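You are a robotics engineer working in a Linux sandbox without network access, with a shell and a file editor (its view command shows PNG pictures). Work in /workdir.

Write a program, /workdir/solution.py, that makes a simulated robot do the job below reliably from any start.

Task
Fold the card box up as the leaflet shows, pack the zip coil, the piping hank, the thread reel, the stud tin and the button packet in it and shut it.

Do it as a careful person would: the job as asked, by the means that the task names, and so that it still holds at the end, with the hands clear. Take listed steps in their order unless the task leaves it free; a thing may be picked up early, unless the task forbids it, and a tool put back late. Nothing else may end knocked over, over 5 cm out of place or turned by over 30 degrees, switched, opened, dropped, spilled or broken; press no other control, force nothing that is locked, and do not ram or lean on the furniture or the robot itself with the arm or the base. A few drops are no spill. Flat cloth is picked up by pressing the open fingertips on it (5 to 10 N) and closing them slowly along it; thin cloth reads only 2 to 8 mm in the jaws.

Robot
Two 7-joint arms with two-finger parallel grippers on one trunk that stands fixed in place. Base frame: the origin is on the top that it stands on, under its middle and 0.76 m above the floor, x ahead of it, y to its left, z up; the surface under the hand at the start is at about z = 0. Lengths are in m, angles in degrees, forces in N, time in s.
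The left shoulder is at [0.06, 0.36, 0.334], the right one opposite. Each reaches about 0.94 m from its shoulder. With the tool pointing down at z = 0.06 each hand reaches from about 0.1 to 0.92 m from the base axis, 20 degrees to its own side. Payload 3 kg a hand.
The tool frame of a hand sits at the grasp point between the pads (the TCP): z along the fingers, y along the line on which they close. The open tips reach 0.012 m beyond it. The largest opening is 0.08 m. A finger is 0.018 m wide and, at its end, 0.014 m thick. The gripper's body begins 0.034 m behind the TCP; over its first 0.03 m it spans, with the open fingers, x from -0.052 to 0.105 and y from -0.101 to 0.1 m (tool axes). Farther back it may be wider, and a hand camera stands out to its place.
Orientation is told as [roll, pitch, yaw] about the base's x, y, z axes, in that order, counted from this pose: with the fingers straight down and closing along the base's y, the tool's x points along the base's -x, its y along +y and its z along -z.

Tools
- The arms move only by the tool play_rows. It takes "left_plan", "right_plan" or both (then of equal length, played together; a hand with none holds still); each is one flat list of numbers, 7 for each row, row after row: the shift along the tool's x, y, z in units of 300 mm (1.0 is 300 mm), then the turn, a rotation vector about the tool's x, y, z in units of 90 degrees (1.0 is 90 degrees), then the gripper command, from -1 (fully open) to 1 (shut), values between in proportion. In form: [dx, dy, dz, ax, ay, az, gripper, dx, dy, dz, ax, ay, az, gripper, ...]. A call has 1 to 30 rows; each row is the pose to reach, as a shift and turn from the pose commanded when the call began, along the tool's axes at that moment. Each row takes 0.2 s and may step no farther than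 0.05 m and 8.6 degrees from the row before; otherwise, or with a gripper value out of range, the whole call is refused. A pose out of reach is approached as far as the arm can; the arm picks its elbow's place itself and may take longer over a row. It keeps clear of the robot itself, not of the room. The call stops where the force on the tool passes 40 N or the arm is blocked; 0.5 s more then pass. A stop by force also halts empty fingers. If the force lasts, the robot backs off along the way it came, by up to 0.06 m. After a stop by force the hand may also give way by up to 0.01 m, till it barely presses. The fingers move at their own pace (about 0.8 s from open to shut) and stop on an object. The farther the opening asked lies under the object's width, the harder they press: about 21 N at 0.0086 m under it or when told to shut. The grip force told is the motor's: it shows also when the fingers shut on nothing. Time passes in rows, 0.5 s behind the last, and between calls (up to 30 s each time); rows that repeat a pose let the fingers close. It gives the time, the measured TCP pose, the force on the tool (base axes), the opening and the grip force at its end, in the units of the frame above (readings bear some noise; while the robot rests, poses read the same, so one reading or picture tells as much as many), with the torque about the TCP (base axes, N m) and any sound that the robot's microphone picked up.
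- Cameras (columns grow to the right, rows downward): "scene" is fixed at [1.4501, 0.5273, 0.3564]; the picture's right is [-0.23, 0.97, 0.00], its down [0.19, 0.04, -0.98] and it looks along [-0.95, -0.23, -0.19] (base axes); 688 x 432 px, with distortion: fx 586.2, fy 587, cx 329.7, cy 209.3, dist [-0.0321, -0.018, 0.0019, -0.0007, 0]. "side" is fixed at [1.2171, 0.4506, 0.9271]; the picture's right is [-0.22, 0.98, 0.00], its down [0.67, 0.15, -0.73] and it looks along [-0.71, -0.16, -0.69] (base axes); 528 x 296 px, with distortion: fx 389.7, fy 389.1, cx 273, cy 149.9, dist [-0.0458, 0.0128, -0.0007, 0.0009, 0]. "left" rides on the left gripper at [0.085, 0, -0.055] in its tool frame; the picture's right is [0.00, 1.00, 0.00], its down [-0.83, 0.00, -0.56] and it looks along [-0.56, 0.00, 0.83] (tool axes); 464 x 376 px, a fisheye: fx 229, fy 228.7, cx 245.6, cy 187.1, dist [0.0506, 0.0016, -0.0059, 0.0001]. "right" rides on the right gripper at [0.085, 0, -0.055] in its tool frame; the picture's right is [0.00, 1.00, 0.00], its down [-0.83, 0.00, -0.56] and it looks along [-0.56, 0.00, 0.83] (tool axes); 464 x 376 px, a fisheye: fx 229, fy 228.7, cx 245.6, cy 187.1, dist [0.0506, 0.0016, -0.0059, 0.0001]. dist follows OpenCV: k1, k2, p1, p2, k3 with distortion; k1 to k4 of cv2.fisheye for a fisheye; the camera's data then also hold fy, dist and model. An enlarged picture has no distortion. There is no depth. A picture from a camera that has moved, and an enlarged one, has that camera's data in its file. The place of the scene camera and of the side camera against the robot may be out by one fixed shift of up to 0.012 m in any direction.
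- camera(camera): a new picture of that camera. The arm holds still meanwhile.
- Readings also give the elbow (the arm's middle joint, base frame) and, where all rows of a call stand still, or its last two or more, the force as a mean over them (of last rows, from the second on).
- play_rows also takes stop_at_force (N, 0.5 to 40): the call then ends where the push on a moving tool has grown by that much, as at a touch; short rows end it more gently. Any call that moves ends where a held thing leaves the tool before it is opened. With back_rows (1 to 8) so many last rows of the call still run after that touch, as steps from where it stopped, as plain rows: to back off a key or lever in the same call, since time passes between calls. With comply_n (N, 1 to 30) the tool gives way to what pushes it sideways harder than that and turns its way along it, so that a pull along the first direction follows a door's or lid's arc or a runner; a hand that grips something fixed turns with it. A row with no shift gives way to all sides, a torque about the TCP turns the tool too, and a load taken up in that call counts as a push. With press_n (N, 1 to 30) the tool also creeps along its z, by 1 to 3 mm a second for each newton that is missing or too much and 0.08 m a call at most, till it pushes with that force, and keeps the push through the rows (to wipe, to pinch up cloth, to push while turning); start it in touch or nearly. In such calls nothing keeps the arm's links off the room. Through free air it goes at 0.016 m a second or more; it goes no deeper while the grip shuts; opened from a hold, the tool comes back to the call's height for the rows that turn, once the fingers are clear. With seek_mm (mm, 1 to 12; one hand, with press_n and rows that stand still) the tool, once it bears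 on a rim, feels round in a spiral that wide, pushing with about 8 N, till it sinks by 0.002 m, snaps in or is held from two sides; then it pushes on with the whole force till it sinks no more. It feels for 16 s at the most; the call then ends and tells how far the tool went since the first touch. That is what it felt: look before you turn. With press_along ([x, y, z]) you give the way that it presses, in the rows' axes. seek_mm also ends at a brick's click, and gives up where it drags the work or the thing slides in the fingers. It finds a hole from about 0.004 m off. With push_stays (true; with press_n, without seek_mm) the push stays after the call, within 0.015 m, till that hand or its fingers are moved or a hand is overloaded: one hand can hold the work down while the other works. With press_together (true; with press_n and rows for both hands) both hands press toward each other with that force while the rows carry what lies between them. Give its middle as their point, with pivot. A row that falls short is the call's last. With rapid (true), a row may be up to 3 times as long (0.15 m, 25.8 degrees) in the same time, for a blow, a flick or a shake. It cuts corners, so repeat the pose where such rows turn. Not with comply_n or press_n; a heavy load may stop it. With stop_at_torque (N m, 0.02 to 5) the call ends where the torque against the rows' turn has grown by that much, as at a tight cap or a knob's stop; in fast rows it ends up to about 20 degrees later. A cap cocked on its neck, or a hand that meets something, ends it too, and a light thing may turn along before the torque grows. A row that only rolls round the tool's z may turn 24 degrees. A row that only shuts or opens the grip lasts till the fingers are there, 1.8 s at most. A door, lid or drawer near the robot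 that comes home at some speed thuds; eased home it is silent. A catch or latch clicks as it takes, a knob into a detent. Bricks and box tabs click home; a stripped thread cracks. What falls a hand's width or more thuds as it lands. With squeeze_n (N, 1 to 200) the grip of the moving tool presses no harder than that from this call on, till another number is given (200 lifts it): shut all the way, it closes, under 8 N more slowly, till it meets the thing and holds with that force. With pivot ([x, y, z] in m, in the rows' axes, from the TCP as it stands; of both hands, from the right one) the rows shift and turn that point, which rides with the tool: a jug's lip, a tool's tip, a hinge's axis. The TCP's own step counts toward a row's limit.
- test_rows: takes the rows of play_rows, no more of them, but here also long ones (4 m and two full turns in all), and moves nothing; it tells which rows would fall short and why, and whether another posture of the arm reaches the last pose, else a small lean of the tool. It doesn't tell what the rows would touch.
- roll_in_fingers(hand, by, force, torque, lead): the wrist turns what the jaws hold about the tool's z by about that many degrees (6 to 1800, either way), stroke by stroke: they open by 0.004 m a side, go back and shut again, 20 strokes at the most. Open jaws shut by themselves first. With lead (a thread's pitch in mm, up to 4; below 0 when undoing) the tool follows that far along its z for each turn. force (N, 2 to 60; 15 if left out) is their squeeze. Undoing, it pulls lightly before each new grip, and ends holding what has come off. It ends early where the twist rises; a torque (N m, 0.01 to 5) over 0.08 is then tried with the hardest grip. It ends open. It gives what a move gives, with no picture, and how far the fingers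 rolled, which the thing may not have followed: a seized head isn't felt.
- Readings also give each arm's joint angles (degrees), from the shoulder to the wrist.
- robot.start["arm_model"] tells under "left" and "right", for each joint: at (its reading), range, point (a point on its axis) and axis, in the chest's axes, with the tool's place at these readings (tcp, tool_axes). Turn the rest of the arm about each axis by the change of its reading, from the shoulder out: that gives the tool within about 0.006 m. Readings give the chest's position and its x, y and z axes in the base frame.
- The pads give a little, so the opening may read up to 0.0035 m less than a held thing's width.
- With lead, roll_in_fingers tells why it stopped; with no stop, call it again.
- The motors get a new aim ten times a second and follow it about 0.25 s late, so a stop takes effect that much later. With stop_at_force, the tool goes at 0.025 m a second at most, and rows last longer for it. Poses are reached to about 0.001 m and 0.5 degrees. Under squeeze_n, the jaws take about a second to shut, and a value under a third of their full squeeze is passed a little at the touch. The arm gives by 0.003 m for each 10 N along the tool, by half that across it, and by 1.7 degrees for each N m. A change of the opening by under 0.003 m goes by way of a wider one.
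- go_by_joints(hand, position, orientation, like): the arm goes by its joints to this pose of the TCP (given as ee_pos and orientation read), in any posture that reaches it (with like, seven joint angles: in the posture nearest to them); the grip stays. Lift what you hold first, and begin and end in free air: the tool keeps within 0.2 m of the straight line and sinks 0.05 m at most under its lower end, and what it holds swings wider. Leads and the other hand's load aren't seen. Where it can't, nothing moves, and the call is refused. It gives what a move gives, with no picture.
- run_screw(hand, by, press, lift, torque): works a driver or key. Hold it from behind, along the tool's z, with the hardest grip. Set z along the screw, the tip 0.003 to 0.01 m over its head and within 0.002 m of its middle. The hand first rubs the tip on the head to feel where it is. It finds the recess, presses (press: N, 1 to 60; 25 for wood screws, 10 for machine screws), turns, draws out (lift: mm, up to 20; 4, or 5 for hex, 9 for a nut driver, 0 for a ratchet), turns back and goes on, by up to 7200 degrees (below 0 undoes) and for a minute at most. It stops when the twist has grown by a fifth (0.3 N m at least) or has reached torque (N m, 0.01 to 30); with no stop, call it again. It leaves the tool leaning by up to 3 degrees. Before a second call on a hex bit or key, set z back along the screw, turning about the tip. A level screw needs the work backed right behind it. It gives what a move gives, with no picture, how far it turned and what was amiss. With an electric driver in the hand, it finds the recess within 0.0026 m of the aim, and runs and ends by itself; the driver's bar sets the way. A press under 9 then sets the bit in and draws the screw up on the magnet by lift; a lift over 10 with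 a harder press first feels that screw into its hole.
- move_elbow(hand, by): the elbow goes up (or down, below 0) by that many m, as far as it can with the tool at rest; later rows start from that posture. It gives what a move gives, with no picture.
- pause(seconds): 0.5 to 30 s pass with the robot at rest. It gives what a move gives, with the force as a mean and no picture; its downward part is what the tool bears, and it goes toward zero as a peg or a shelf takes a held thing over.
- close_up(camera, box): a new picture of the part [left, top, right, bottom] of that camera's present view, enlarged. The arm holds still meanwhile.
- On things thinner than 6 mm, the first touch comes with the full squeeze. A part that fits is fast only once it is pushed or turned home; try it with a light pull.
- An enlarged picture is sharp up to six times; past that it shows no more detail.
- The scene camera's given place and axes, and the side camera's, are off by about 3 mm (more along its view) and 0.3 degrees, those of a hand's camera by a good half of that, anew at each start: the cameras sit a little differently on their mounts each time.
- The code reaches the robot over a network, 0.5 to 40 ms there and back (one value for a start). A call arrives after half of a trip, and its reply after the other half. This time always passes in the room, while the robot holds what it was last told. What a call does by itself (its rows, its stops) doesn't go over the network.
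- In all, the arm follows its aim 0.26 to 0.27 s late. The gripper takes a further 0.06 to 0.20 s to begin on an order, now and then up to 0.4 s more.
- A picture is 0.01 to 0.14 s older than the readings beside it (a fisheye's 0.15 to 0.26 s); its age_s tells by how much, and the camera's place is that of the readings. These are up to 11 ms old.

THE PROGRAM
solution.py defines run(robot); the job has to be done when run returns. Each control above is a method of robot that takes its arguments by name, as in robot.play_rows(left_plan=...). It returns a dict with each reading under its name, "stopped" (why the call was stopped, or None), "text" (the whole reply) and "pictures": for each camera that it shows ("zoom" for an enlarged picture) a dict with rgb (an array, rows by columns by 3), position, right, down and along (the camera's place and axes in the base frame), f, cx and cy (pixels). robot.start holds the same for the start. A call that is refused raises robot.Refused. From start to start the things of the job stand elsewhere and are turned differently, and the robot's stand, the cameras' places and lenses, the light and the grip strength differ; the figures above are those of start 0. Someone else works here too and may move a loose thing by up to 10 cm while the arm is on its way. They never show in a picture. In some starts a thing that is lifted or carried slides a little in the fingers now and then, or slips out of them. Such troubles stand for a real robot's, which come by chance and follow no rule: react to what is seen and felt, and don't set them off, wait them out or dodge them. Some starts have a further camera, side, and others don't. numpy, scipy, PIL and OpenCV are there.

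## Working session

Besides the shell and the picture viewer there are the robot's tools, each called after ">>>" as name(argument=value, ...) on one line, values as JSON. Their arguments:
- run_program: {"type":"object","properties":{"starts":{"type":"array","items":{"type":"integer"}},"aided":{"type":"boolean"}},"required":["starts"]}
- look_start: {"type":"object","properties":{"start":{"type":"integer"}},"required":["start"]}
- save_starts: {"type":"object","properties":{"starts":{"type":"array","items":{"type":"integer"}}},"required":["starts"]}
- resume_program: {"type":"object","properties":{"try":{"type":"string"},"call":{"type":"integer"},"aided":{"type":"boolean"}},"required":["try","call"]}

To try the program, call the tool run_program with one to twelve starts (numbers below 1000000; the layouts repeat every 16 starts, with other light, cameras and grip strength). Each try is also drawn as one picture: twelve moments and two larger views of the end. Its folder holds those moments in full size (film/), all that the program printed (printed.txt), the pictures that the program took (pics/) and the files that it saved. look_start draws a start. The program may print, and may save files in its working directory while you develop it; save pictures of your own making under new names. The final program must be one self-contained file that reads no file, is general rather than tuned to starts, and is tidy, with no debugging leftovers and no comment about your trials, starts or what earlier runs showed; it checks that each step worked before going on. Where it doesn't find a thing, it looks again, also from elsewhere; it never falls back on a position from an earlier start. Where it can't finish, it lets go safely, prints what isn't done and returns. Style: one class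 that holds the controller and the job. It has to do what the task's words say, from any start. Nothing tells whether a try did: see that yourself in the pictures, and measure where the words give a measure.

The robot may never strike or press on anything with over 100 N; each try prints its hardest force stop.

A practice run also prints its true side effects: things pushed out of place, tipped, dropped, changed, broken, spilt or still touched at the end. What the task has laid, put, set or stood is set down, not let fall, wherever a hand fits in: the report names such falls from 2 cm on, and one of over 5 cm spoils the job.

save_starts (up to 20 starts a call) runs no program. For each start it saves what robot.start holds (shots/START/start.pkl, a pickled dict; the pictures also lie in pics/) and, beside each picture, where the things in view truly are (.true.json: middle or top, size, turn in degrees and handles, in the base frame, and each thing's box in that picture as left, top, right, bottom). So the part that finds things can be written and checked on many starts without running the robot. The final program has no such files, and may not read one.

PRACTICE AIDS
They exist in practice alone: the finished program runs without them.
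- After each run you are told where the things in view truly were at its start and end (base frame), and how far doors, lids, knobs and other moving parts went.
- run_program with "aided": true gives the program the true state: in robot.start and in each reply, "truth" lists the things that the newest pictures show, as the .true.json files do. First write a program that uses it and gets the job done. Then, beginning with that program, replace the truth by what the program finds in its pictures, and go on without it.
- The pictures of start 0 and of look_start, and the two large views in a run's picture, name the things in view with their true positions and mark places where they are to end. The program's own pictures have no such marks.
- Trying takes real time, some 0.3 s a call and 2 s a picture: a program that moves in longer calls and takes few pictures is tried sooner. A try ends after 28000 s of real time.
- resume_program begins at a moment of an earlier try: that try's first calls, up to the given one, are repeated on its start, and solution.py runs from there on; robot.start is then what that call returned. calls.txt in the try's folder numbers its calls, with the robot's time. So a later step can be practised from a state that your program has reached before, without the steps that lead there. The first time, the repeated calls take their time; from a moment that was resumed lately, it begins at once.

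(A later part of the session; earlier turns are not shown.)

```bash
cd /workdir; ls; wc -l *.py
```

```text
an.py
cam.py
e.py
e_onehand.py
e_poke.py
fake.py
kin.py
last.sh
lay.py
lg.py
lib.py
log.json
mk.sh
mont.py
pics
plan.py
runs
shots
solution.py
start0
t.py
w
   15 an.py
   25 cam.py
   85 e.py
   73 e_onehand.py
   33 e_poke.py
   28 fake.py
   65 kin.py
   33 lay.py
    6 lg.py
  102 lib.py
   13 mont.py
  256 plan.py
  500 solution.py
    8 t.py
 1242 total
```

```bash
cd /workdir; cat kin.py lib.py plan.py e.py
```

```text
import numpy as np
from scipy.spatial.transform import Rotation as Rot
DA=[0,0,0,.0825,-.0825,0,.088]; DD=[.333,0,.316,0,.384,0,0]; AL=np.radians([0,-90,90,90,-90,90,90])
SG={'left':-1,'right':1}
BASE={'left':np.array([.06,.36,.001]),'right':np.array([.06,-.36,.001])}
def lims(h):
    lo=np.radians([-164,-99,-164,-174,-164,1,-209 if h=='right' else -119]); hi=np.radians([164,99,164,-6,164,213,119 if h=='right' else 209]); return lo,hi
def a2q(h,a): s=SG[h]; return np.radians([s*a[0],a[1],s*a[2],-a[3],s*a[4],180-a[5],s*a[6]])
def q2a(h,q): s=SG[h]; d=np.degrees(q); return [s*d[0],d[1],s*d[2],-d[3],s*d[4],180-d[5],s*d[6]]
def frames(h,q):
    q=np.asarray(q); T=np.broadcast_to(np.eye(4),q.shape[:-1]+(4,4)).copy(); T[...,:3,3]=BASE[h]; out=[]
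    for i in range(7):
        c,s,ca,sa=np.cos(q[...,i]),np.sin(q[...,i]),np.cos(AL[i]),np.sin(AL[i])
        M=np.zeros(q.shape[:-1]+(4,4)); M[...,3,3]=1
        M[...,0,0]=c;M[...,0,1]=-s;M[...,0,3]=DA[i]
        M[...,1,0]=s*ca;M[...,1,1]=c*ca;M[...,1,2]=-sa;M[...,1,3]=-sa*DD[i]
        M[...,2,0]=s*sa;M[...,2,1]=c*sa;M[...,2,2]=ca;M[...,2,3]=ca*DD[i]
        T=T@M; out.append(T)
    out.append(T@np.array([[-1,0,0,0],[0,-1,0,0],[0,0,1,.207],[0,0,0,1.]]))
    return np.stack(out,-3)
def jac(h,q):
    T=frames(h,q); z=T[:7,:3,2]; return T[7],np.vstack([np.cross(z,T[7,:3,3]-T[:7,:3,3]).T,z.T])
def ik_all(h,p,R,step=3.0):
    lo,hi=lims(h); q7=np.arange(lo[6],hi[6],np.radians(step)); x7,y7,z7=-R[:,0],-R[:,1],R[:,2]
    c7,s7=np.cos(q7)[:,None],np.sin(q7)[:,None]; x6=c7*x7-s7*y7; z6=s7*x7+c7*y7; y6=-z7
    V=BASE[h]+[0,0,.333]-(p-.207*z7-.088*x6); L=np.linalg.norm(V,axis=1); a,b=np.hypot(.316,.0825),np.hypot(.384,.0825)
    out=[]
    with np.errstate(invalid='ignore'):
        q4=np.arccos((a*a+b*b-L*L)/(2*a*b))+np.arctan2(.316,.0825)+np.arctan2(.384,.0825)-2*np.pi
        th=np.arctan2(.0825,.384)+np.arccos((L*L+b*b-a*a)/(2*L*b))
        vx,vy=(V*x6).sum(1),V@y6; d=np.arccos(-L*np.cos(th)/np.hypot(vx,vy))
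        for e in (1,-1):
            q6=(np.arctan2(vx,vy)+e*d+0.5)%(2*np.pi)-0.5; c6,s6=np.cos(q6)[:,None],np.sin(q6)[:,None]
            z5=s6*x6+c6*y6; x5=c6*x6-s6*y6; x4=V-(V*z5).sum(1)[:,None]*z5; x4/=np.linalg.norm(x4,axis=1)[:,None]; z4=np.cross(x4,z5)
            q5=np.arctan2(-(x5*z4).sum(1),(x5*x4).sum(1)); c4,s4=np.cos(q4)[:,None],np.sin(q4)[:,None]
            x3=c4*x4-s4*z5; z3=s4*x4+c4*z5
            for f in (1,-1):
                q2=f*np.arccos(z3[:,2]); q1=np.arctan2(f*z3[:,1],f*z3[:,0])
                z2=np.stack([-np.sin(q1),np.cos(q1),0*q1],1); x2=np.cross(z2,z3)
                q3=np.arctan2((x3*z2).sum(1),(x3*x2).sum(1))
                out.append(np.stack([q1,q2,q3,q4,q5,q6,q7],1))
    Q=np.vstack(out); return Q[((Q>lo)&(Q<hi)).all(1)]
SPH=[(0,0,-.08,0,.055),(0,0,-.03,0,.06),(0,0,0,-.12,.06),(0,0,0,-.17,.06),
 (1,0,0,.03,.055),(1,0,0,.08,.055),(1,0,-.06,.03,.055),(1,0,-.12,0,.055),(1,0,-.17,0,.055),
 (2,0,0,-.06,.05),(2,0,0,-.1,.06),(2,.08,.06,0,.052),(2,.08,.02,0,.052),
 (3,0,0,.02,.052),(3,0,0,.06,.052),(3,-.08,.095,0,.055),(3,-.08,.06,0,.052),
 (4,0,.03,0,.05),(4,0,.082,0,.05),(4,0,0,-.22,.052),(4,0,.052,-.18,.04),(4,0,.08,-.14,.032),(4,0,.087,-.10,.032),(4,0,.093,-.055,.034),
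 (5,0,0,.009,.05),(5,.088,.035,0,.045),(5,.088,0,0,.045),(5,.088,-.03,0,.045),(6,0,0,.08,.045)]
SPH+=[(7,0,y,z,.028) for y in (-.078,-.04,0,.04,.078) for z in (-.055,-.08)]+[(7,.085,0,-.06,.024),(7,.055,0,-.085,.022),(7,-.034,0,-.055,.021)]
SPH=np.array(SPH); LK=SPH[:,0].astype(int); SR=SPH[:,4]; SP=np.c_[SPH[:,1:4],np.ones(len(SPH))]
def spheres(h,q): return np.einsum('...nij,nj->...ni',frames(h,q)[...,LK,:3,:],SP)
def follow(h,q,p,R,W=None,n=30):
    lo,hi=lims(h); q=q.copy()
    for i in range(n):
        T,J=jac(h,q); e=np.r_[p-T[:3,3],Rot.from_matrix(R@T[:3,:3].T).as_rotvec()]
        if np.abs(e).max()<1e-4: break
        w=np.ones(7) if W is None else W
        q=np.clip(q+w*(J.T@np.linalg.solve((J*w)@J.T+1e-5*np.eye(6),e)),lo,hi)
    return q,np.abs(e).max()
if __name__=='__main__':
    import pickle,time
    s=pickle.load(open('shots/0/start.pkl','rb'))
    for h in SG:
        q=a2q(h,s[h+'_joint angles']); T=frames(h,q)[7]; print(T.round(3))
        t=time.time(); Q=ik_all(h,T[:3,3],T[:3,:3]); print(time.time()-t,len(Q),np.abs(frames(h,Q)[:,7]-T).max(),np.abs(Q-q).sum(1).min())
import numpy as np, time, json
from scipy.spatial.transform import Rotation as Rot
R0=np.diag([-1.,1.,-1.])
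def ori2R(o): return Rot.from_euler('xyz',o,degrees=True).as_matrix()@R0
def R2ori(R): return Rot.from_matrix(R@R0).as_euler('xyz',degrees=True)
def rot(axis,deg):
    a=np.asarray(axis,float); return Rot.from_rotvec(a/np.linalg.norm(a)*np.radians(deg)).as_matrix()
LOG=[]
def dump(): json.dump(LOG,open('log.json','w'))
class B:
    def __init__(s,robot):
        s.r=robot; s.last=dict(robot.start); s.cmd={}; s.g={}; s.T={}
        for h in ('left','right'):
            s.sync(h); s.g[h]=1-2*min(0.08,s.last[h+'_grip_width'])/0.08
        s.note(robot.start)
    def note(s,r):
        s.last.update(r)
        LOG.append({k:v for k,v in r.items() if k.startswith(('left_','right_')) or k=='time'})
        tr=r.get('truth')
        if tr:
            for t in (tr['things'] if isinstance(tr,dict) and 'things' in tr else tr): s.T[t['name']]=t
        return r
    def pose(s,h): return np.array(s.last[h+'_ee_pos']),ori2R(s.last[h+'_orientation'])
    def sync(s,h): s.cmd[h]=s.pose(h)
    def play(s,paths,**kw):
        n=max(len(p) for p in paths.values())
        for i in range(0,n,30):
            a={}; end={}
            for h,p in paths.items():
                p=list(p)+[p[-1]]*(n-len(p)); p=p[i:i+30]; p0,R=s.cmd[h]; rows=[]
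                for q,Q,g in p:
                    rows+=list(R.T@(q-p0)/0.3)+list(Rot.from_matrix(R.T@Q).as_rotvec()/(np.pi/2))+[g]
                a[h+'_plan']=[float(x) for x in rows]; end[h]=p[-1]
            r=s.note(s.r.play_rows(**a,**kw))
            for h in paths:
                s.g[h]=end[h][2]
                if r['stopped'] or 'out of reach' in r['text'] or 'press_n' in kw or 'comply_n' in kw: s.sync(h)
                else: s.cmd[h]=(np.array(end[h][0]),end[h][1])
            for l in r['text'].split('\n'):
                if 'out of reach' in l or 'heard' in l or 'sound' in l: print('!!',l[:200])
            if r['stopped']: print('STOP',r['stopped'][:90]); break
        return r
    def path(s,h,wps,step=0.04,turn=8.0):
        p,R=s.cmd[h]; g=s.g[h]; out=[]
        for w in wps:
            q=p if w[0] is None else np.array(w[0],float); Q=R if len(w)<2 or w[1] is None else w[1]
            if len(w)>2 and w[2] is not None: g=w[2]
            st=w[3] if len(w)>3 else step
            rv=Rot.from_matrix(R.T@Q).as_rotvec()
            n=max(1,int(np.ceil(max(np.linalg.norm(q-p)/st,np.degrees(np.linalg.norm(rv))/turn))))
            for k in range(1,n+1): out.append((p+(q-p)*k/n,R@Rot.from_rotvec(rv*k/n).as_matrix(),g))
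            p,R=q,Q
        return out
    def go(s,h,*wps,step=0.04,**kw): return s.play({h:s.path(h,wps,step)},**kw)
    def show(s,h,tag='',q=False):
        L=s.last; print(tag,h[0],'p',L[h+'_ee_pos'],'o',L[h+'_orientation'],'F',L[h+'_force'],'w',L[h+'_grip_width'],L[h+'_grasp_force'],*(('q',L[h+'_joint angles']) if q else ()))
    def ang(s,tag=''):
        b=s.T['card box']; print(tag,'box',b['centre'],b['yaw'],b['tilt'],{n[9:]:t['now'] for n,t in s.T.items() if n.startswith('card box') and 'now' in t and abs(t['now'])>0.5})
    def frame(s):
        b=s.T['card box']; return np.array([b['centre'][0],b['centre'][1],0.]),rot([0,0,1],b['yaw']-90)
    def test(s,h,*wps):
        p0,R=s.cmd[h]; rows=[]
        for q,Q in wps:
            rows+=list(R.T@(np.array(q)-p0)/0.3)+list(Rot.from_matrix(R.T@Q).as_rotvec()/(np.pi/2))+[s.g[h]]
        return s.r.test_rows(**{h+'_plan':[float(x) for x in rows]})
def gw(w): return 1-2*w/0.08
def short(r): return ' | '.join(l for l in r['text'].split('\n') if not l.startswith(('left_','right_','chest','time')))
def yawR(d): return rot([0,0,1],d)@R0
def press(b,h,N,k=2500.):
    for i in range(4):
        f=b.last[h+'_force'][2]
        if abs(f-N)<2: break
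        b.go(h,(b.cmd[h][0]-[0,0,np.clip((N-f)/k,-0.006,0.006)],),step=0.002)
def moment(b,h,pt,ax):
    L=b.last; return float((np.array(L[h+'_torque'])+np.cross(np.array(L[h+'_ee_pos'])-pt,L[h+'_force']))@ax)

Z=np.array([0,0,1.])
def handR(y,flip=False):
    y=np.array(y,float)*(-1 if flip else 1); return np.stack([np.cross(y,-Z),y,-Z],1)
def liftA(b,h,O,out,L,th0,th1,R0_,S=13,N=21,w0=0.079,gap=0.003,rho0=-1.0,rows=14,force=False):
    ax=np.cross(out,Z); t=np.radians(th0); s0=L*np.cos(t)+0.0015*np.sin(t)+gap-w0-0.014
    def pose(s,rho,w,dz=0):
        r=np.radians(rho); e=out*np.cos(r)+Z*np.sin(r); n=Z*np.cos(r)-out*np.sin(r)
        return O+out*s+Z*(0.003+dz)+(w/2+0.014)*e+0.0123*n,rot(ax,rho)@R0_
    def rep(tag):
        p,R=b.pose(h); Lr=b.last; print(' ',tag,'s %.1f z %.1f rho %.1f'%((p-O)@out*1e3,p[2]*1e3,np.degrees(np.arcsin(R[:,2]@out))),'Fs %.1f Fz %.1f T %.2f'%(np.array(Lr[h+'_force'])@out,Lr[h+'_force'][2],np.array(Lr[h+'_torque'])@ax),'w',Lr[h+'_grip_width'],Lr[h+'_grasp_force'])
    p,R=pose(s0,rho0,w0)
    b.go(h,(p+Z*0.06,R,gw(w0)),(p+Z*0.012,None,None,0.012),(p-Z*0.001,None,None,0.004))
    press(b,h,N); rep('pressed')
    b.play({h:[(b.cmd[h][0],R,gw(0.05))]*4},squeeze_n=S); rep('closed')
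    w1=b.last[h+'_grip_width']; pc=b.cmd[h][0]
    s1=L*np.cos(t)+0.0015*np.sin(t)-w1-0.014; E=lambda t:np.array([L*np.cos(t)+0.0015*np.sin(t)-s1,0.0015+L*np.sin(t)-0.003])
    e0=E(t); de=e0@[-np.sin(np.radians(-1.8)),np.cos(np.radians(-1.8))]; off=pc-pose(s1,rho0,w1)[0]
    path=[]
    for th in np.linspace(th0,th1,rows+1)[1:]:
        e=E(np.radians(th)); n=np.linalg.norm(e); rho=np.degrees(np.arctan2(e[1],e[0])-np.arcsin(de/n)); w=np.sqrt(n*n-de*de)-0.014
        q,Q=pose(s1,min(rho,34),w); path.append((q+off-Z*0.0015,rot(ax,1.5)@Q,gw(0.04)))
    for i in range(0,rows,7):
        b.play({h:path[i:i+7]},**(dict(press_n=N,press_along=list(b.cmd[h][1].T@-Z)) if force else {})); rep('rolled'); b.ang()
    return -0.01 if not force else 0
def unliftA(b,h,dz):
    b.go(h,(b.pose(h)[0]+Z*0.003,),step=0.004); b.go(h,(None,None,gw(0.079)),squeeze_n=200); b.go(h,(b.cmd[h][0]+Z*0.05,)); b.ang('released')
from kin import *
from lib import *
# name: parent, hinge point (u,v), outward direction, outline (mm)
def rect(u0,u1,v0,v1): return [(u0,v0),(u1,v0),(u1,v1),(u0,v1)]
PAN={'floor':(None,(0,0),(1,0),rect(-86.5,86.5,-101.5,101.5)),
 'front wall':('floor',(86.5,0),(1,0),rect(86.5,139.5,-103,103)),'wall top':('front wall',(139.5,0),(1,0),rect(139.5,146.5,-99,99)),
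 'inner wall':('wall top',(146.5,0),(1,0),rect(146.5,197.5,-98,98)),'back wall':('floor',(-86.5,0),(-1,0),rect(-139.5,-86.5,-103,103)),
 'lid':('back wall',(-139.5,0),(-1,0),rect(-304,-139.5,-96,96)),'tuck':('lid',(-304,0),(-1,0),[(-304,-93),(-304,93),(-353,82),(-353,-82)])}
for sg,n in ((1,'right'),(-1,'left')):
    PAN[n+' side']=('floor',(0,101.5*sg),(0,sg),rect(-83.5,83.5,101.5*sg,154.5*sg))
    PAN[n+' lid wing']=('lid',(-222,96*sg),(0,sg),[(-146,96*sg),(-299,96*sg),(-281,143.5*sg),(-195,143.5*sg)])
    for e,m in ((1,'front'),(-1,'back')):
        PAN[f'{n} {m} ear']=(n+' side',(83.5*e,128.7*sg),(e,0),[(83.5*e,104.5*sg),(143*e,104.5*sg),(143*e,143*sg),(124*e,153*sg),(83.5*e,153*sg)])
def panels(c,F,A):
    T={}
    for n,(par,hp,o,_) in PAN.items():
        if par is None: T[n]=(F,c); continue
        Q=rot(np.cross([*o,0],Z),A.get(n,0)); H=np.array([*hp,1.5])/1e3; R,t=T[par]; T[n]=(R@Q,t+R@(H-Q@H))
    return T
PBOX={n:(np.r_[np.min(p[3],0),0]/1e3,np.r_[np.max(p[3],0),3]/1e3) for n,p in PAN.items()}
def boxdist(P,R,t,lo,hi):
    L=(P-t)@R; D=np.maximum(lo-L,L-hi); return np.linalg.norm(np.maximum(D,0),axis=-1)+np.minimum(D.max(-1),0)
def hand_points():
    P=[]
    for y in np.linspace(-.1,.1,26):
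        for x,z in ((-.019,-.0345),(-.01,-.0345),(0,-.0345),(.01,-.0345),(.019,-.0345),(-.023,-.046),(.023,-.046),(-.026,-.06),(.026,-.06),(-.027,-.08),(.027,-.08),(-.028,-.105),(.028,-.105)): P.append((x,y,z))
    for y in (-.101,.101):
        for z in (-.046,-.06,-.08,-.1): P.append((0,y,z))
    for y in (-.016,0,.016):
        for x,z in ((-.052,-.045),(-.04,-.045),(-.052,-.06),(-.052,-.081),(.075,-.063),(.096,-.049),(.11,-.069),(.06,-.077),(.04,-.087)): P.append((x,y,z))
    return np.array(P)
HP=hand_points()
def finger_points(w): return np.array([(x,s*(w/2+y),z) for s in (1,-1) for x in (-.01,.01) for y,z in ((.019,-.014),(.025,-.024),(.025,-.034))])
TIPS=np.array([(0,s*.047,z,1) for s in (1,0,-1) for z in (0.,-.02)])
ARM=LK>=2; WR=LK>=4; SH=LK<=1
class Plan:
    def __init__(s): s.leaf=None; s.tray=None; s.box=None; s.rng=np.random.default_rng(0)
    def set_leaf(s,centre,yaw):
        a=np.radians(yaw); e=np.array([np.cos(a),np.sin(a),0]); n=np.array([np.sin(a),-np.cos(a),0]); up=Z*np.cos(.52)-n*np.sin(.52)
        s.leaf=(np.stack([e,up,np.cross(e,up)],1),np.array([*centre[:2],0])+n*.0965,np.array([-.21,0,-.004]),np.array([.21,.305,.004]))
    def set_tray(s,centre,yaw): s.tray=(rot(Z,yaw),np.array([*centre[:2],0.]),np.array([-.08,-.135,-.01]),np.array([.08,.135,.033]))
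    def fixed(s,h,S):
        """clearance of spheres S (...,n,3) from the table, leaflet, pole, feet and the arm's own shoulder"""
        A=S[...,ARM,:]; r=SR[ARM]
        d=np.minimum((boxdist(A,*s.leaf)-r).min(-1)-.01,(S[...,ARM&(LK<7),2]-SR[ARM&(LK<7)]).min(-1)-.07)
        d=np.minimum(d,(np.hypot(A[...,0]+.11*A[...,2],A[...,1])-r-np.where(A[...,2]<.16,.055,.025)).min(-1)-.015)
        for b in BASE.values():
            W=S[...,WR,:]-b; d=np.minimum(d,(np.sqrt(W[...,0]**2+W[...,1]**2+np.maximum(W[...,2]-.12,0)**2)-SR[WR]-.068).min(-1)-.02)
        d=np.minimum(d,(A[...,0]-r).min(-1)+.3)
        return np.minimum(d,s.gap(S[...,WR,:],SR[WR],S[...,SH,:],SR[SH])+.012)
    def gap(s,A,ra,Bs,rb):
        D=(A*A).sum(-1)[...,:,None]+(Bs*Bs).sum(-1)[...,None,:]-2*A@np.swapaxes(Bs,-1,-2)
        return (np.sqrt(np.maximum(D,0))-ra[:,None]-rb).min((-1,-2))-.022
    def hand_room(s,p,R,w,T,skip=()):
        P=p+np.vstack([HP,finger_points(w)])@R.T; d=P[:,2].min()-.003
        for n,(Q,t) in T.items():
            if n not in skip: d=min(d,boxdist(P,Q,t,*PBOX[n]).min())
        return min(d,boxdist(P,*s.tray).min())
    def follow(s,h,Q,p,R):
        lo,hi=lims(h)
        for i in range(4):
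            T=frames(h,Q); z=T[:,:7,:3,2]; E=T[:,7]; J=np.concatenate([np.cross(z,E[:,None,:3,3]-T[:,:7,:3,3]),z],2)
            D=R@E[:,:3,:3].transpose(0,2,1); e=np.c_[p-E[:,:3,3],.5*np.stack([D[:,2,1]-D[:,1,2],D[:,0,2]-D[:,2,0],D[:,1,0]-D[:,0,1]],1)]
            Q=Q+(J@np.linalg.solve(J.transpose(0,2,1)@J+1e-4*np.eye(6),e[...,None]))[...,0]
        return Q,np.abs(e).max(1)
    def postures(s,h,options,other=None,keep=60):
        """options: (poses, merit); returns [(score, option index, joint path, spheres)]"""
        lo,hi=lims(h); Q=[]; I=[]
        for i,(poses,*_) in enumerate(options):
            q=ik_all(h,*poses[0][:2],step=5.); q=q[(np.abs(q[:,2])<2.2)&(np.abs(q[:,4])<2.4)&(np.abs(q[:,0])<2.2)]; Q.append(q); I+=[i]*len(q)
< truncated lines 238-264 >
... best is None or v[j]>best[0]: best=(v[j],cl[j],a,Bb[j])
        return best
    def free(s,h,Q,qo):
        T=frames(h,Q); S=np.einsum('...nij,nj->...ni',T[...,LK,:3,:],SP); o='left' if h=='right' else 'right'
        d=np.minimum(s.fixed(h,S),s.gap(S,SR,spheres(o,qo),SR))
        P=np.concatenate([S[:,WR],np.einsum('kij,nj->kni',T[:,7,:3],TIPS)],1); r=np.r_[SR[WR],np.full(len(TIPS),.018)]
        d=np.minimum(d,(P[...,2]-r).min(-1)-.03); d=np.minimum(d,(boxdist(P,*s.leaf)-r).min(-1)-.01)
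        for n,(R,t) in s.box.items(): d=np.minimum(d,(boxdist(P,R,t,*PBOX[n])-r).min(-1)-.008)
        return d
    def route(s,h,q0,q1,qo):
        ends=s.free(h,np.array([q0,q1]),qo); lo,hi=lims(h)
        def ok(a,b):
            n=int(np.abs(b-a).max()/.06)+2; Q=a+(b-a)*np.linspace(0,1,n)[:,None]
            need=np.minimum(.012,np.minimum(ends[0]-.002+.03*np.abs(Q-q0).max(1),ends[1]-.002+.03*np.abs(Q-q1).max(1)))
            return (s.free(h,Q,qo)>need).all()
        if ends[1]<-.015: return None
        if ok(q0,q1): return [q1]
        trees=[[(q0,None)],[(q1,None)]]
        for it in range(400):
            A,Bt=trees[it%2],trees[1-it%2]
            x=np.clip(q0+(q1-q0)*s.rng.uniform(-.1,1.1)+s.rng.normal(0,.25+it*.002,7),lo+.1,hi-.1)
            i=np.argmin([np.linalg.norm(x-n[0]) for n in A]); d=x-A[i][0]; x=A[i][0]+d*min(1,.6/np.abs(d).max())
            if not ok(A[i][0],x): continue
            A.append((x,i)); j=np.argmin([np.linalg.norm(x-n[0]) for n in Bt])
            if ok(x,Bt[j][0]):
                def back(t,k): return [t[k][0]]+(back(t,t[k][1]) if t[k][1] is not None else [])
                path=back(A,len(A)-1)[::-1]+back(Bt,j); path=path[::-1] if it%2 else path; out=[path[0]]; k=0
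                while k<len(path)-1:
                    k=next(m for m in range(len(path)-1,k,-1) if m==k+1 or ok(path[k],path[m])); out.append(path[k])
                return out[1:]
        return None
def tilts(yaws,tl=(0,20,35),dirs=range(0,360,45)):
    for y in yaws:
        for t in tl:
            for d in (dirs if t else [0]): yield rot([-np.sin(np.radians(d)),np.cos(np.radians(d)),0],t)@yawR(y),t
class W(B,Plan):
    def __init__(s,robot):
        B.__init__(s,robot); Plan.__init__(s); s.A={n:0. for n in PAN}; s.set_tray((.68,.25),0); s.update()
    @property
    def q(s): return {h:a2q(h,s.last[h+'_joint angles']) for h in SG}
    def update(s):
        s.set_leaf(s.T['leaflet']['centre'],s.T['leaflet']['yaw']) if 'leaflet' in s.T else None
        s.set_tray(s.T['notions tray']['centre'],s.T['notions tray']['yaw']) if 'notions tray' in s.T else None
        for n,t in s.T.items():
            if n.startswith('card box ') and 'now' in t: s.A[n[9:].replace('tuck flap','tuck')]=t['now']
        s.c,s.F=s.frame(); s.box=panels(s.c,s.F,s.A)
    def P(s,u,v,z): return s.c+s.F@np.array([u,v,z])
    def travel(s,h,q1):
        o='left' if h=='right' else 'right'
        if np.abs(q1-s.q[h]).max()<.01: return True
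        r=s.route(h,s.q[h],q1,s.q[o])
        if r is None: return False
        for q in r:
            a=s.q[h]; n=1
            while True:
                Tp=frames(h,a+(q-a)*np.linspace(0,1,8*n+1)[:,None])[:,7,:3,3]; k=np.linspace(0,1,9)[:,None]
                if all(np.linalg.norm(Tp[8*i:8*i+9]-(Tp[8*i]*(1-k)+Tp[8*i+8]*k),axis=1).max()<.12 and Tp[8*i:8*i+9,2].min()>min(Tp[8*i,2],Tp[8*i+8,2])-.03 for i in range(n)): break
                n+=1
            for i in range(1,n+1):
                x=a+(q-a)*i/n; T=frames(h,x)[7]
                rep=s.note(s.r.go_by_joints(hand=h,position=list(T[:3,3]),orientation=list(R2ori(T[:3,:3])),like=q2a(h,x))); s.cmd[h]=(T[:3,3],T[:3,:3])
                if rep['stopped']: print('TRAVEL STOP',rep['stopped'][:150]); s.sync(h)
                if np.abs(s.q[h]-x).max()>.15: print('posture off',np.degrees(s.q[h]-x).round())
        return True
    def parks(s,h):
        Qs={'left':[(-20,-35,0,-100,0,75,-20),(30,-35,0,-125,0,95,30),(90,-30,0,-130,0,100,60),(-20,-30,0,-135,0,105,-20)],'right':[(20,-20,0,-125,0,105,0),(40,-10,0,-110,0,100,0)]}[h]
        return [([(T[:3,3],T[:3,:3])],0.) for T in frames(h,np.radians(Qs))[:,7]]+[([s.cmd[h]],.005)]
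    def stage(s,opts):
        """opts: {hand: options}; brings both arms to the first pose of the best pair"""
        t=time.time(); best=s.pair(*[opts[h] if h in opts else s.parks(h) for h in ('left','right')])
        if best is None: raise RuntimeError('no posture')
        goal={'left':best[2][3][0],'right':best[3][3][0]}
        print('stage clear %.3f'%best[1],{h:R2ori(frames(h,q)[7,:3,:3]).round().tolist() for h,q in goal.items()},'%.1fs'%(time.time()-t))
        for h,o in (('left','right'),('right','left')):
            if s.route(h,s.q[h],goal[h],s.q[o]) is not None and s.route(o,s.q[o],goal[o],goal[h]) is not None:
                s.travel(h,goal[h]); s.travel(o,goal[o]); break
        else:
            assert s.travel('right',np.radians((20,-20,0,-125,0,105,0))) and s.travel('left',goal['left']) and s.travel('right',goal['right'])
        return {'left':best[2][2],'right':best[3][2]}
    def solo(s,h,options):
        o='left' if h=='right' else 'right'; r=s.postures(h,options,(spheres(o,s.q[o]),SR),6)
        for a in r:
            if s.travel(h,a[3][0]): print('solo clear %.3f'%a[0],R2ori(s.cmd[h][1]).round()); return a[2]
        raise RuntimeError('no posture')
def pad_points(w=0.):
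    P=[(x,s*(w/2+y),z) for s in (1,-1) for x in np.linspace(-.009,.009,7) for y in np.linspace(0,.0145,6) for z in np.linspace(-.0055,.0123,9) if abs(x)>.0089 or y<1e-6 or y>.0144 or z>.012]
    P+=[(x,s*(w/2+.0145+(-.0055-z)*.55),z) for s in (1,-1) for x in np.linspace(-.0095,.0095,5) for z in np.linspace(-.025,-.007,9)]
    P+=[(x,s*(w/2+y+(-.0055-z)*.55),z) for s in (1,-1) for x in (-.0095,.0095) for y in (.009,) for z in np.linspace(-.025,-.007,9)]
    return np.array(P)
PAD=pad_points()
def hinge(b,name,A=None):
    """point on the crease, its axis, the flat panel's direction and normal, the panel's length"""
    par,hp,o,poly=PAN[name]; R,t=panels(b.c,b.F,{**b.A,**(A or {})})[par]; o=np.array([*o,0.])
    return t+R@(np.array([*hp,1.5])/1e3),R@np.cross(o,Z),R@o,R@Z,((np.array(poly)-hp)@o[:2]).max()/1e3
def touch(H,d,n,L,R,r,zmin=.002,back=0.):
    """TCP position at which the shut fingers touch the panel from behind, their end r from the crease"""
    X=PAD@R.T; tip=R[:,2]*.0123
    for r in np.arange(r,L+.03,.001):
        a=r-tip@d; m=(X@d+a<=L)
        if not m.any(): return None
        p=H+d*a+n*(-.0015-back-(X[m]@n).max())
        if p[2]+X[:,2].min()>=zmin: return p
def sweep_poses(b,name,R,along,angles,r,zmin=.002,back=0.):
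    H,ax,d0,n0,L=hinge(b,name); out=[]
    for t in np.radians(angles):
        out.append(touch(H+ax*along,d0*np.cos(t)+n0*np.sin(t),n0*np.cos(t)-d0*np.sin(t),L,R,r,zmin,back))
    return out
def sweep_options(b,name,alongs,t0,t1,r,orients,zmin=.002):
    opts=[]; keys=np.linspace(t0,t1,5); Ts=[panels(b.c,b.F,{**b.A,name:t}) for t in keys]
    for R,tl in orients:
        for al in alongs:
            P=sweep_poses(b,name,R,al,keys,r,zmin); s0=sweep_poses(b,name,R,al,[t0],r,zmin,.008)[0]
            if s0 is None or any(p is None for p in P): continue
            room=min(b.hand_room(p,R,0,T) for p,T in zip([s0]+P[1:],Ts))
            if room>.003: opts.append(([(s0*[1,1,0]+Z*max(.115,s0[2]+.06),R),(s0,R)]+[(p,R) for p in P[1:]],min(room,.01)-tl*.0003,al))
    return opts
def hold_options(b,places,orients,w=.06,Ts=None):
    opts=[]
    for R,tl in orients:
        z=.003-(pad_points(w)@R.T)[:,2].min()
        for u,v,m in places:
            p=b.P(u,v,z); room=min(b.hand_room(p,R,w,{k:x for k,x in T.items()}) for T in (Ts or [b.box]))
            if room>.004: opts.append(([(p*[1,1,0]+Z*.115,R),(p,R)],m+min(room,.01)-tl*.0003))
    return opts
def hold(b,h,opt,w=.06,N=18):
    p,R=opt[0][1]; b.go(h,(None,R,gw(w)),(p+Z*.015,R),(p-Z*.001,None,None,.005),squeeze_n=200); press(b,h,N)
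def unhold(b,h):
    p=b.pose(h)[0]; b.go(h,(p+Z*.004,None,None,.004),(p*[1,1,0]+Z*.115,))
def yaws(b,step=30,tl=(0,),about=None):
    y0=np.degrees(np.arctan2(b.F[1,0],b.F[0,0])); return list(tilts(y0+np.arange(0,360,step),tl))
def sweep(b,h,name,opt,t0,t1,r,tb,zmin=.002,step=7):
    R=opt[0][0][1]; al=opt[2]
    b.go(h,(None,None,1),(opt[0][1][0]+Z*.02,R),(opt[0][1][0],None,None,.01))
    ang=np.linspace(t0,t1,int((t1-t0)/step)+2)
    for part in np.array_split(ang,3):
        b.play({h:[(p,R,1) for p in sweep_poses(b,name,R,al,part,r,zmin)]}); print('  at %.0f'%part[-1],'F',(b.F.T@b.last[h+'_force']).round(1),end=''); b.ang()
    P=sweep_poses(b,name,R,al,np.linspace(t1,tb,int((t1-tb)/12)+2),r,zmin)
    b.go(h,*[(p,R) for p in P],(P[-1]*[1,1,0]+Z*.115,)); b.ang('rest')

def look(b,*cams):
    for cam in cams or ('scene',): b.note(b.r.camera(camera=cam))
    b.update()
def leans(b,yaws=range(0,360,30),pitches=(0,),rolls=(0,)):
    return [(b.F@yawR(y)@rot([0,1,0],p)@rot([1,0,0],r),np.hypot(p,r)) for y in yaws for p in pitches for r in rolls]
def push_to(b,h,d,N,k=3500.,most=.004,tol=1.5,n=7):
    for i in range(n):
        f=-np.array(b.last[h+'_force'])@d
        if abs(f-N)<tol: break
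        b.go(h,(b.cmd[h][0]+d*np.clip((N-f)/k,-most,most),),step=0.002)
    return f
def hold_opts(b,places,orients,Ts):
    opts=[]
    for R,tl in orients:
        X=PAD@R.T; low=X[X[:,2]<X[:,2].min()+.001].mean(0); low[2]=X[:,2].min()
        for u,v,m in places:
            p=b.P(u,v,.003)-low; room=min(b.hand_room(p,R,0,T) for T in Ts)
            if room>.004: opts.append(([(p*[1,1,0]+Z*.115,R),(p,R)],m+min(room,.01)-tl*.0002))
    return opts
def hold2(b,h,opt,N=22):
    p,R=opt[0][1]; b.go(h,(None,R,1),(p+Z*.015,R),(p-Z*.001,None,None,.005),squeeze_n=200); push_to(b,h,-Z,N,2500,.005,2)
def cloud():
    P=[]
    for s in (1,-1):
        for z in np.arange(.0123,-.0346,-.0015):
            out=.0145+np.clip((-.0055-z)*.55,0,.0105); inn=0. if z>-.0056 else out-.011; half=.009 if z>-.0056 else .01
            for y in np.linspace(inn,out,8): P+=[(half,s*y,z),(-half,s*y,z)]
            for x in np.linspace(-half,half,10): P.append((x,s*out,z))
    return np.array(P)
FING=cloud()
def meet(X,p,a,T,name):
    """how far the points p+X move along a till they meet the panel"""
    Q,t=T[name]; lo,hi=PBOX[name]; L=(p+X-t)@Q; d=a@Q; d=np.where(np.abs(d)<1e-9,1e-9,d); u,v=(lo-L)/d,(hi-L)/d
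    e,x=np.minimum(u,v).max(1),np.maximum(u,v).min(1); ok=e<=x
    return e[ok].min() if ok.any() else None
def rim(L,t): t=np.radians(t); return .0015+L*np.sin(t)-.0015*np.cos(t)
def flap_pose(b,name,R,al,t,t0,r=.042):
    H,ax,d0,n0,L=hinge(b,name); X=FING@R.T; k=X[:,2]<X[:,2].min()+.001; low=X[k].mean(0); low[2]=X[:,2].min(); low+=d0*((X[k]-low)@d0).min()
    T=panels(b.c,b.F,{**b.A,name:t}); O=(H+ax*al)*[1,1,0]; r=L-.011
    z=rim(L,min(t,50))-min(rim(L,t0)-.0005,.009)
    if t>90: z=min(z,.0015+r*np.sin(np.radians(t)))
    if t<=120:
        p=O+d0*.1+Z*z-low; s=meet(X,p-Z*.0005,-d0,T,name); return None if s is None else p-d0*s
    p=O+d0*min(r*np.cos(np.radians(t)),0)*min(1,z/(.0015+r*np.sin(np.radians(t))))+Z*.1-low; s=meet(X,p,-Z,T,name); return None if s is None else p-Z*s
def flap_opts(b,name,al,t1,orients):
    t0=b.A[name]; H,ax,d0,n0,L=hinge(b,name); keys=[t0,45]+([90,125,t1] if t1>90 else []); Ts=[panels(b.c,b.F,{**b.A,name:t}) for t in keys]; opts=[]
    for R,tl in orients:
        P=[flap_pose(b,name,R,al,t,t0) for t in keys]
        if any(p is None for p in P): continue
        P[0]=P[0]+d0*.006; room=min(b.hand_room(p,R,0,T) for p,T in zip(P,Ts))
        if room>.002: opts.append(([(P[0]*[1,1,0]+Z*.115,R)]+[(p,R) for p in P],min(room,.01)-tl*.0002-(.008 if abs(R[:,1]@d0)>.7 else 0),al))
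    return opts,Ts
def upright(b,name):
    H,ax,d0,n0,L=hinge(b,name)
    return [(rot(d0,t)@handR(d0,f),abs(t)) for f in (0,1) for t in (-40,-30,-15,0,15,30,40)]+[(rot(d0,t)@handR(ax,f),abs(t)) for f in (0,1) for t in (-15,-8,0,8,15)]
def choose(b,jobs):
    """jobs: (worker options, holder options)"""
    best=None
    for wo,ho in jobs:
        for h,o in (('left','right'),('right','left')):
            r=b.pair(*((wo,ho) if h=='left' else (ho,wo)))
            if r and (best is None or r[0]>best[0]): best=(r[0],h,o,wo,ho)
    _,h,o,wo,ho=best; k=b.stage({h:wo,o:ho}); return h,o,wo[k[h]],ho[k[o]]
def press_on(b,h,opt,N=24):
    p,R=opt[0][1]; b.go(h,(None,R,1),(p+Z*.015,R),(p+Z*.002,None,None,.005),(p-Z*.003,None,None,.0012),squeeze_n=200)
    for i in range(5):
        f=b.last[h+'_force'][2]
        if f>N-2: break
        b.go(h,(b.cmd[h][0]-Z*min(.004,(N-f)/3200),),step=.0008)
def flap(b,h,o,name,opt,t1,N=12):
    R=opt[0][0][1]; al=opt[2]; t0=b.A[name]; H,ax,d0,n0,L=hinge(b,name); p=flap_pose(b,name,R,al,t0,t0)
    def rep(tag): look(b,h); print('  ',tag,'F',(b.F.T@b.last[h+'_force']).round(1),'H',(b.F.T@b.last[o+'_force']).round(1),'now',b.A[name],'box',(b.c[:2]*1e3).round(),b.T['card box']['yaw'])
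    b.go(h,(p+d0*.004+Z*.07,R,1),(p+d0*.004+Z*.008,),(p+d0*.003,None,None,.003))
    b.go(h,(b.cmd[h][0]+Z*(p-b.pose(h)[0])[2]-d0*.004,),step=.0008); off=b.cmd[h][0]-p
    if t0<25:
        for i in range(6):
            f=np.array(b.last[h+'_force'])@d0
            if f>(N if t0<5 else 6)-1.5: break
            b.go(h,(b.cmd[h][0]-d0*np.clip(((N if t0<5 else 6)-f)/3000,.001,.003),),step=.0005)
        off=b.cmd[h][0]-p; print('   off',(off@d0*1e3).round(1),'tip z',((b.pose(h)[0]-p)[2]*1e3).round(1)); rep('in')
    c,F=b.c.copy(),b.F.copy(); ts=np.r_[np.arange(t0,min(t1,50),3)[1:],np.arange(50,t1,6),t1]
    P=[flap_pose(b,name,R,al,t,t0) for t in ts]; back=[flap_pose(b,name,R,al,t,t0) for t in np.arange(t1,max(50,.6*(t1-10)-8),-12)]
    P=[(q+off*np.interp(t,[50,90],[1,0])-d0*np.interp(t,[t0,t0+20,50,90],[0,.002,.002,0]),R,1) for q,t in zip(P,ts)]
    for part in np.array_split(np.arange(len(P)),2 if t1<50 else 4):
        r=b.play({h:[P[i] for i in part]}); rep('plan %.0f'%ts[part[-1]])
        if r['stopped']: break
    if t1<50: b.go(h,(b.cmd[h][0]+d0*.02,None,None,.007))
    else: b.go(h,*[(q,) for q in back],(back[-1]+d0*.008,),(back[-1]*[1,1,0]+d0*.008+Z*.115,))
    rep('off')
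def side_jobs(b,name):
    H,ax,d0,n0,L=hinge(b,name); jobs=[]; sg=np.sign(d0@b.F[:,1])
    for u in (-.065,0,.065):
        wo,Ts=flap_opts(b,name,u*(ax@b.F[:,0]),160,upright(b,name))
        ho=hold_opts(b,[(u+du,sg*v,-abs(du)*.3) for du in ((0,) if u==0 else (0,-u*.4)) for v in (.0,-.04,-.07)],leans(b,range(0,360,45),(-35,-20,0,20,35)),Ts)
        jobs.append((wo,ho))
    return jobs
def run(robot):
    b=W(robot); look(b)
    for name in ('right side','left side'):
        h,o,w,k=choose(b,side_jobs(b,name)); print(h,'lifts at',w[2],'hold at',(b.F.T@(k[0][1][0]-b.c)).round(3))
        press_on(b,o,k)
        for i in range(3):
            if b.A[name]>4: break
            flap(b,h,o,name,w,30)
        flap(b,h,o,name,w,160); unhold(b,o); look(b,'scene',h)
    dump()
```

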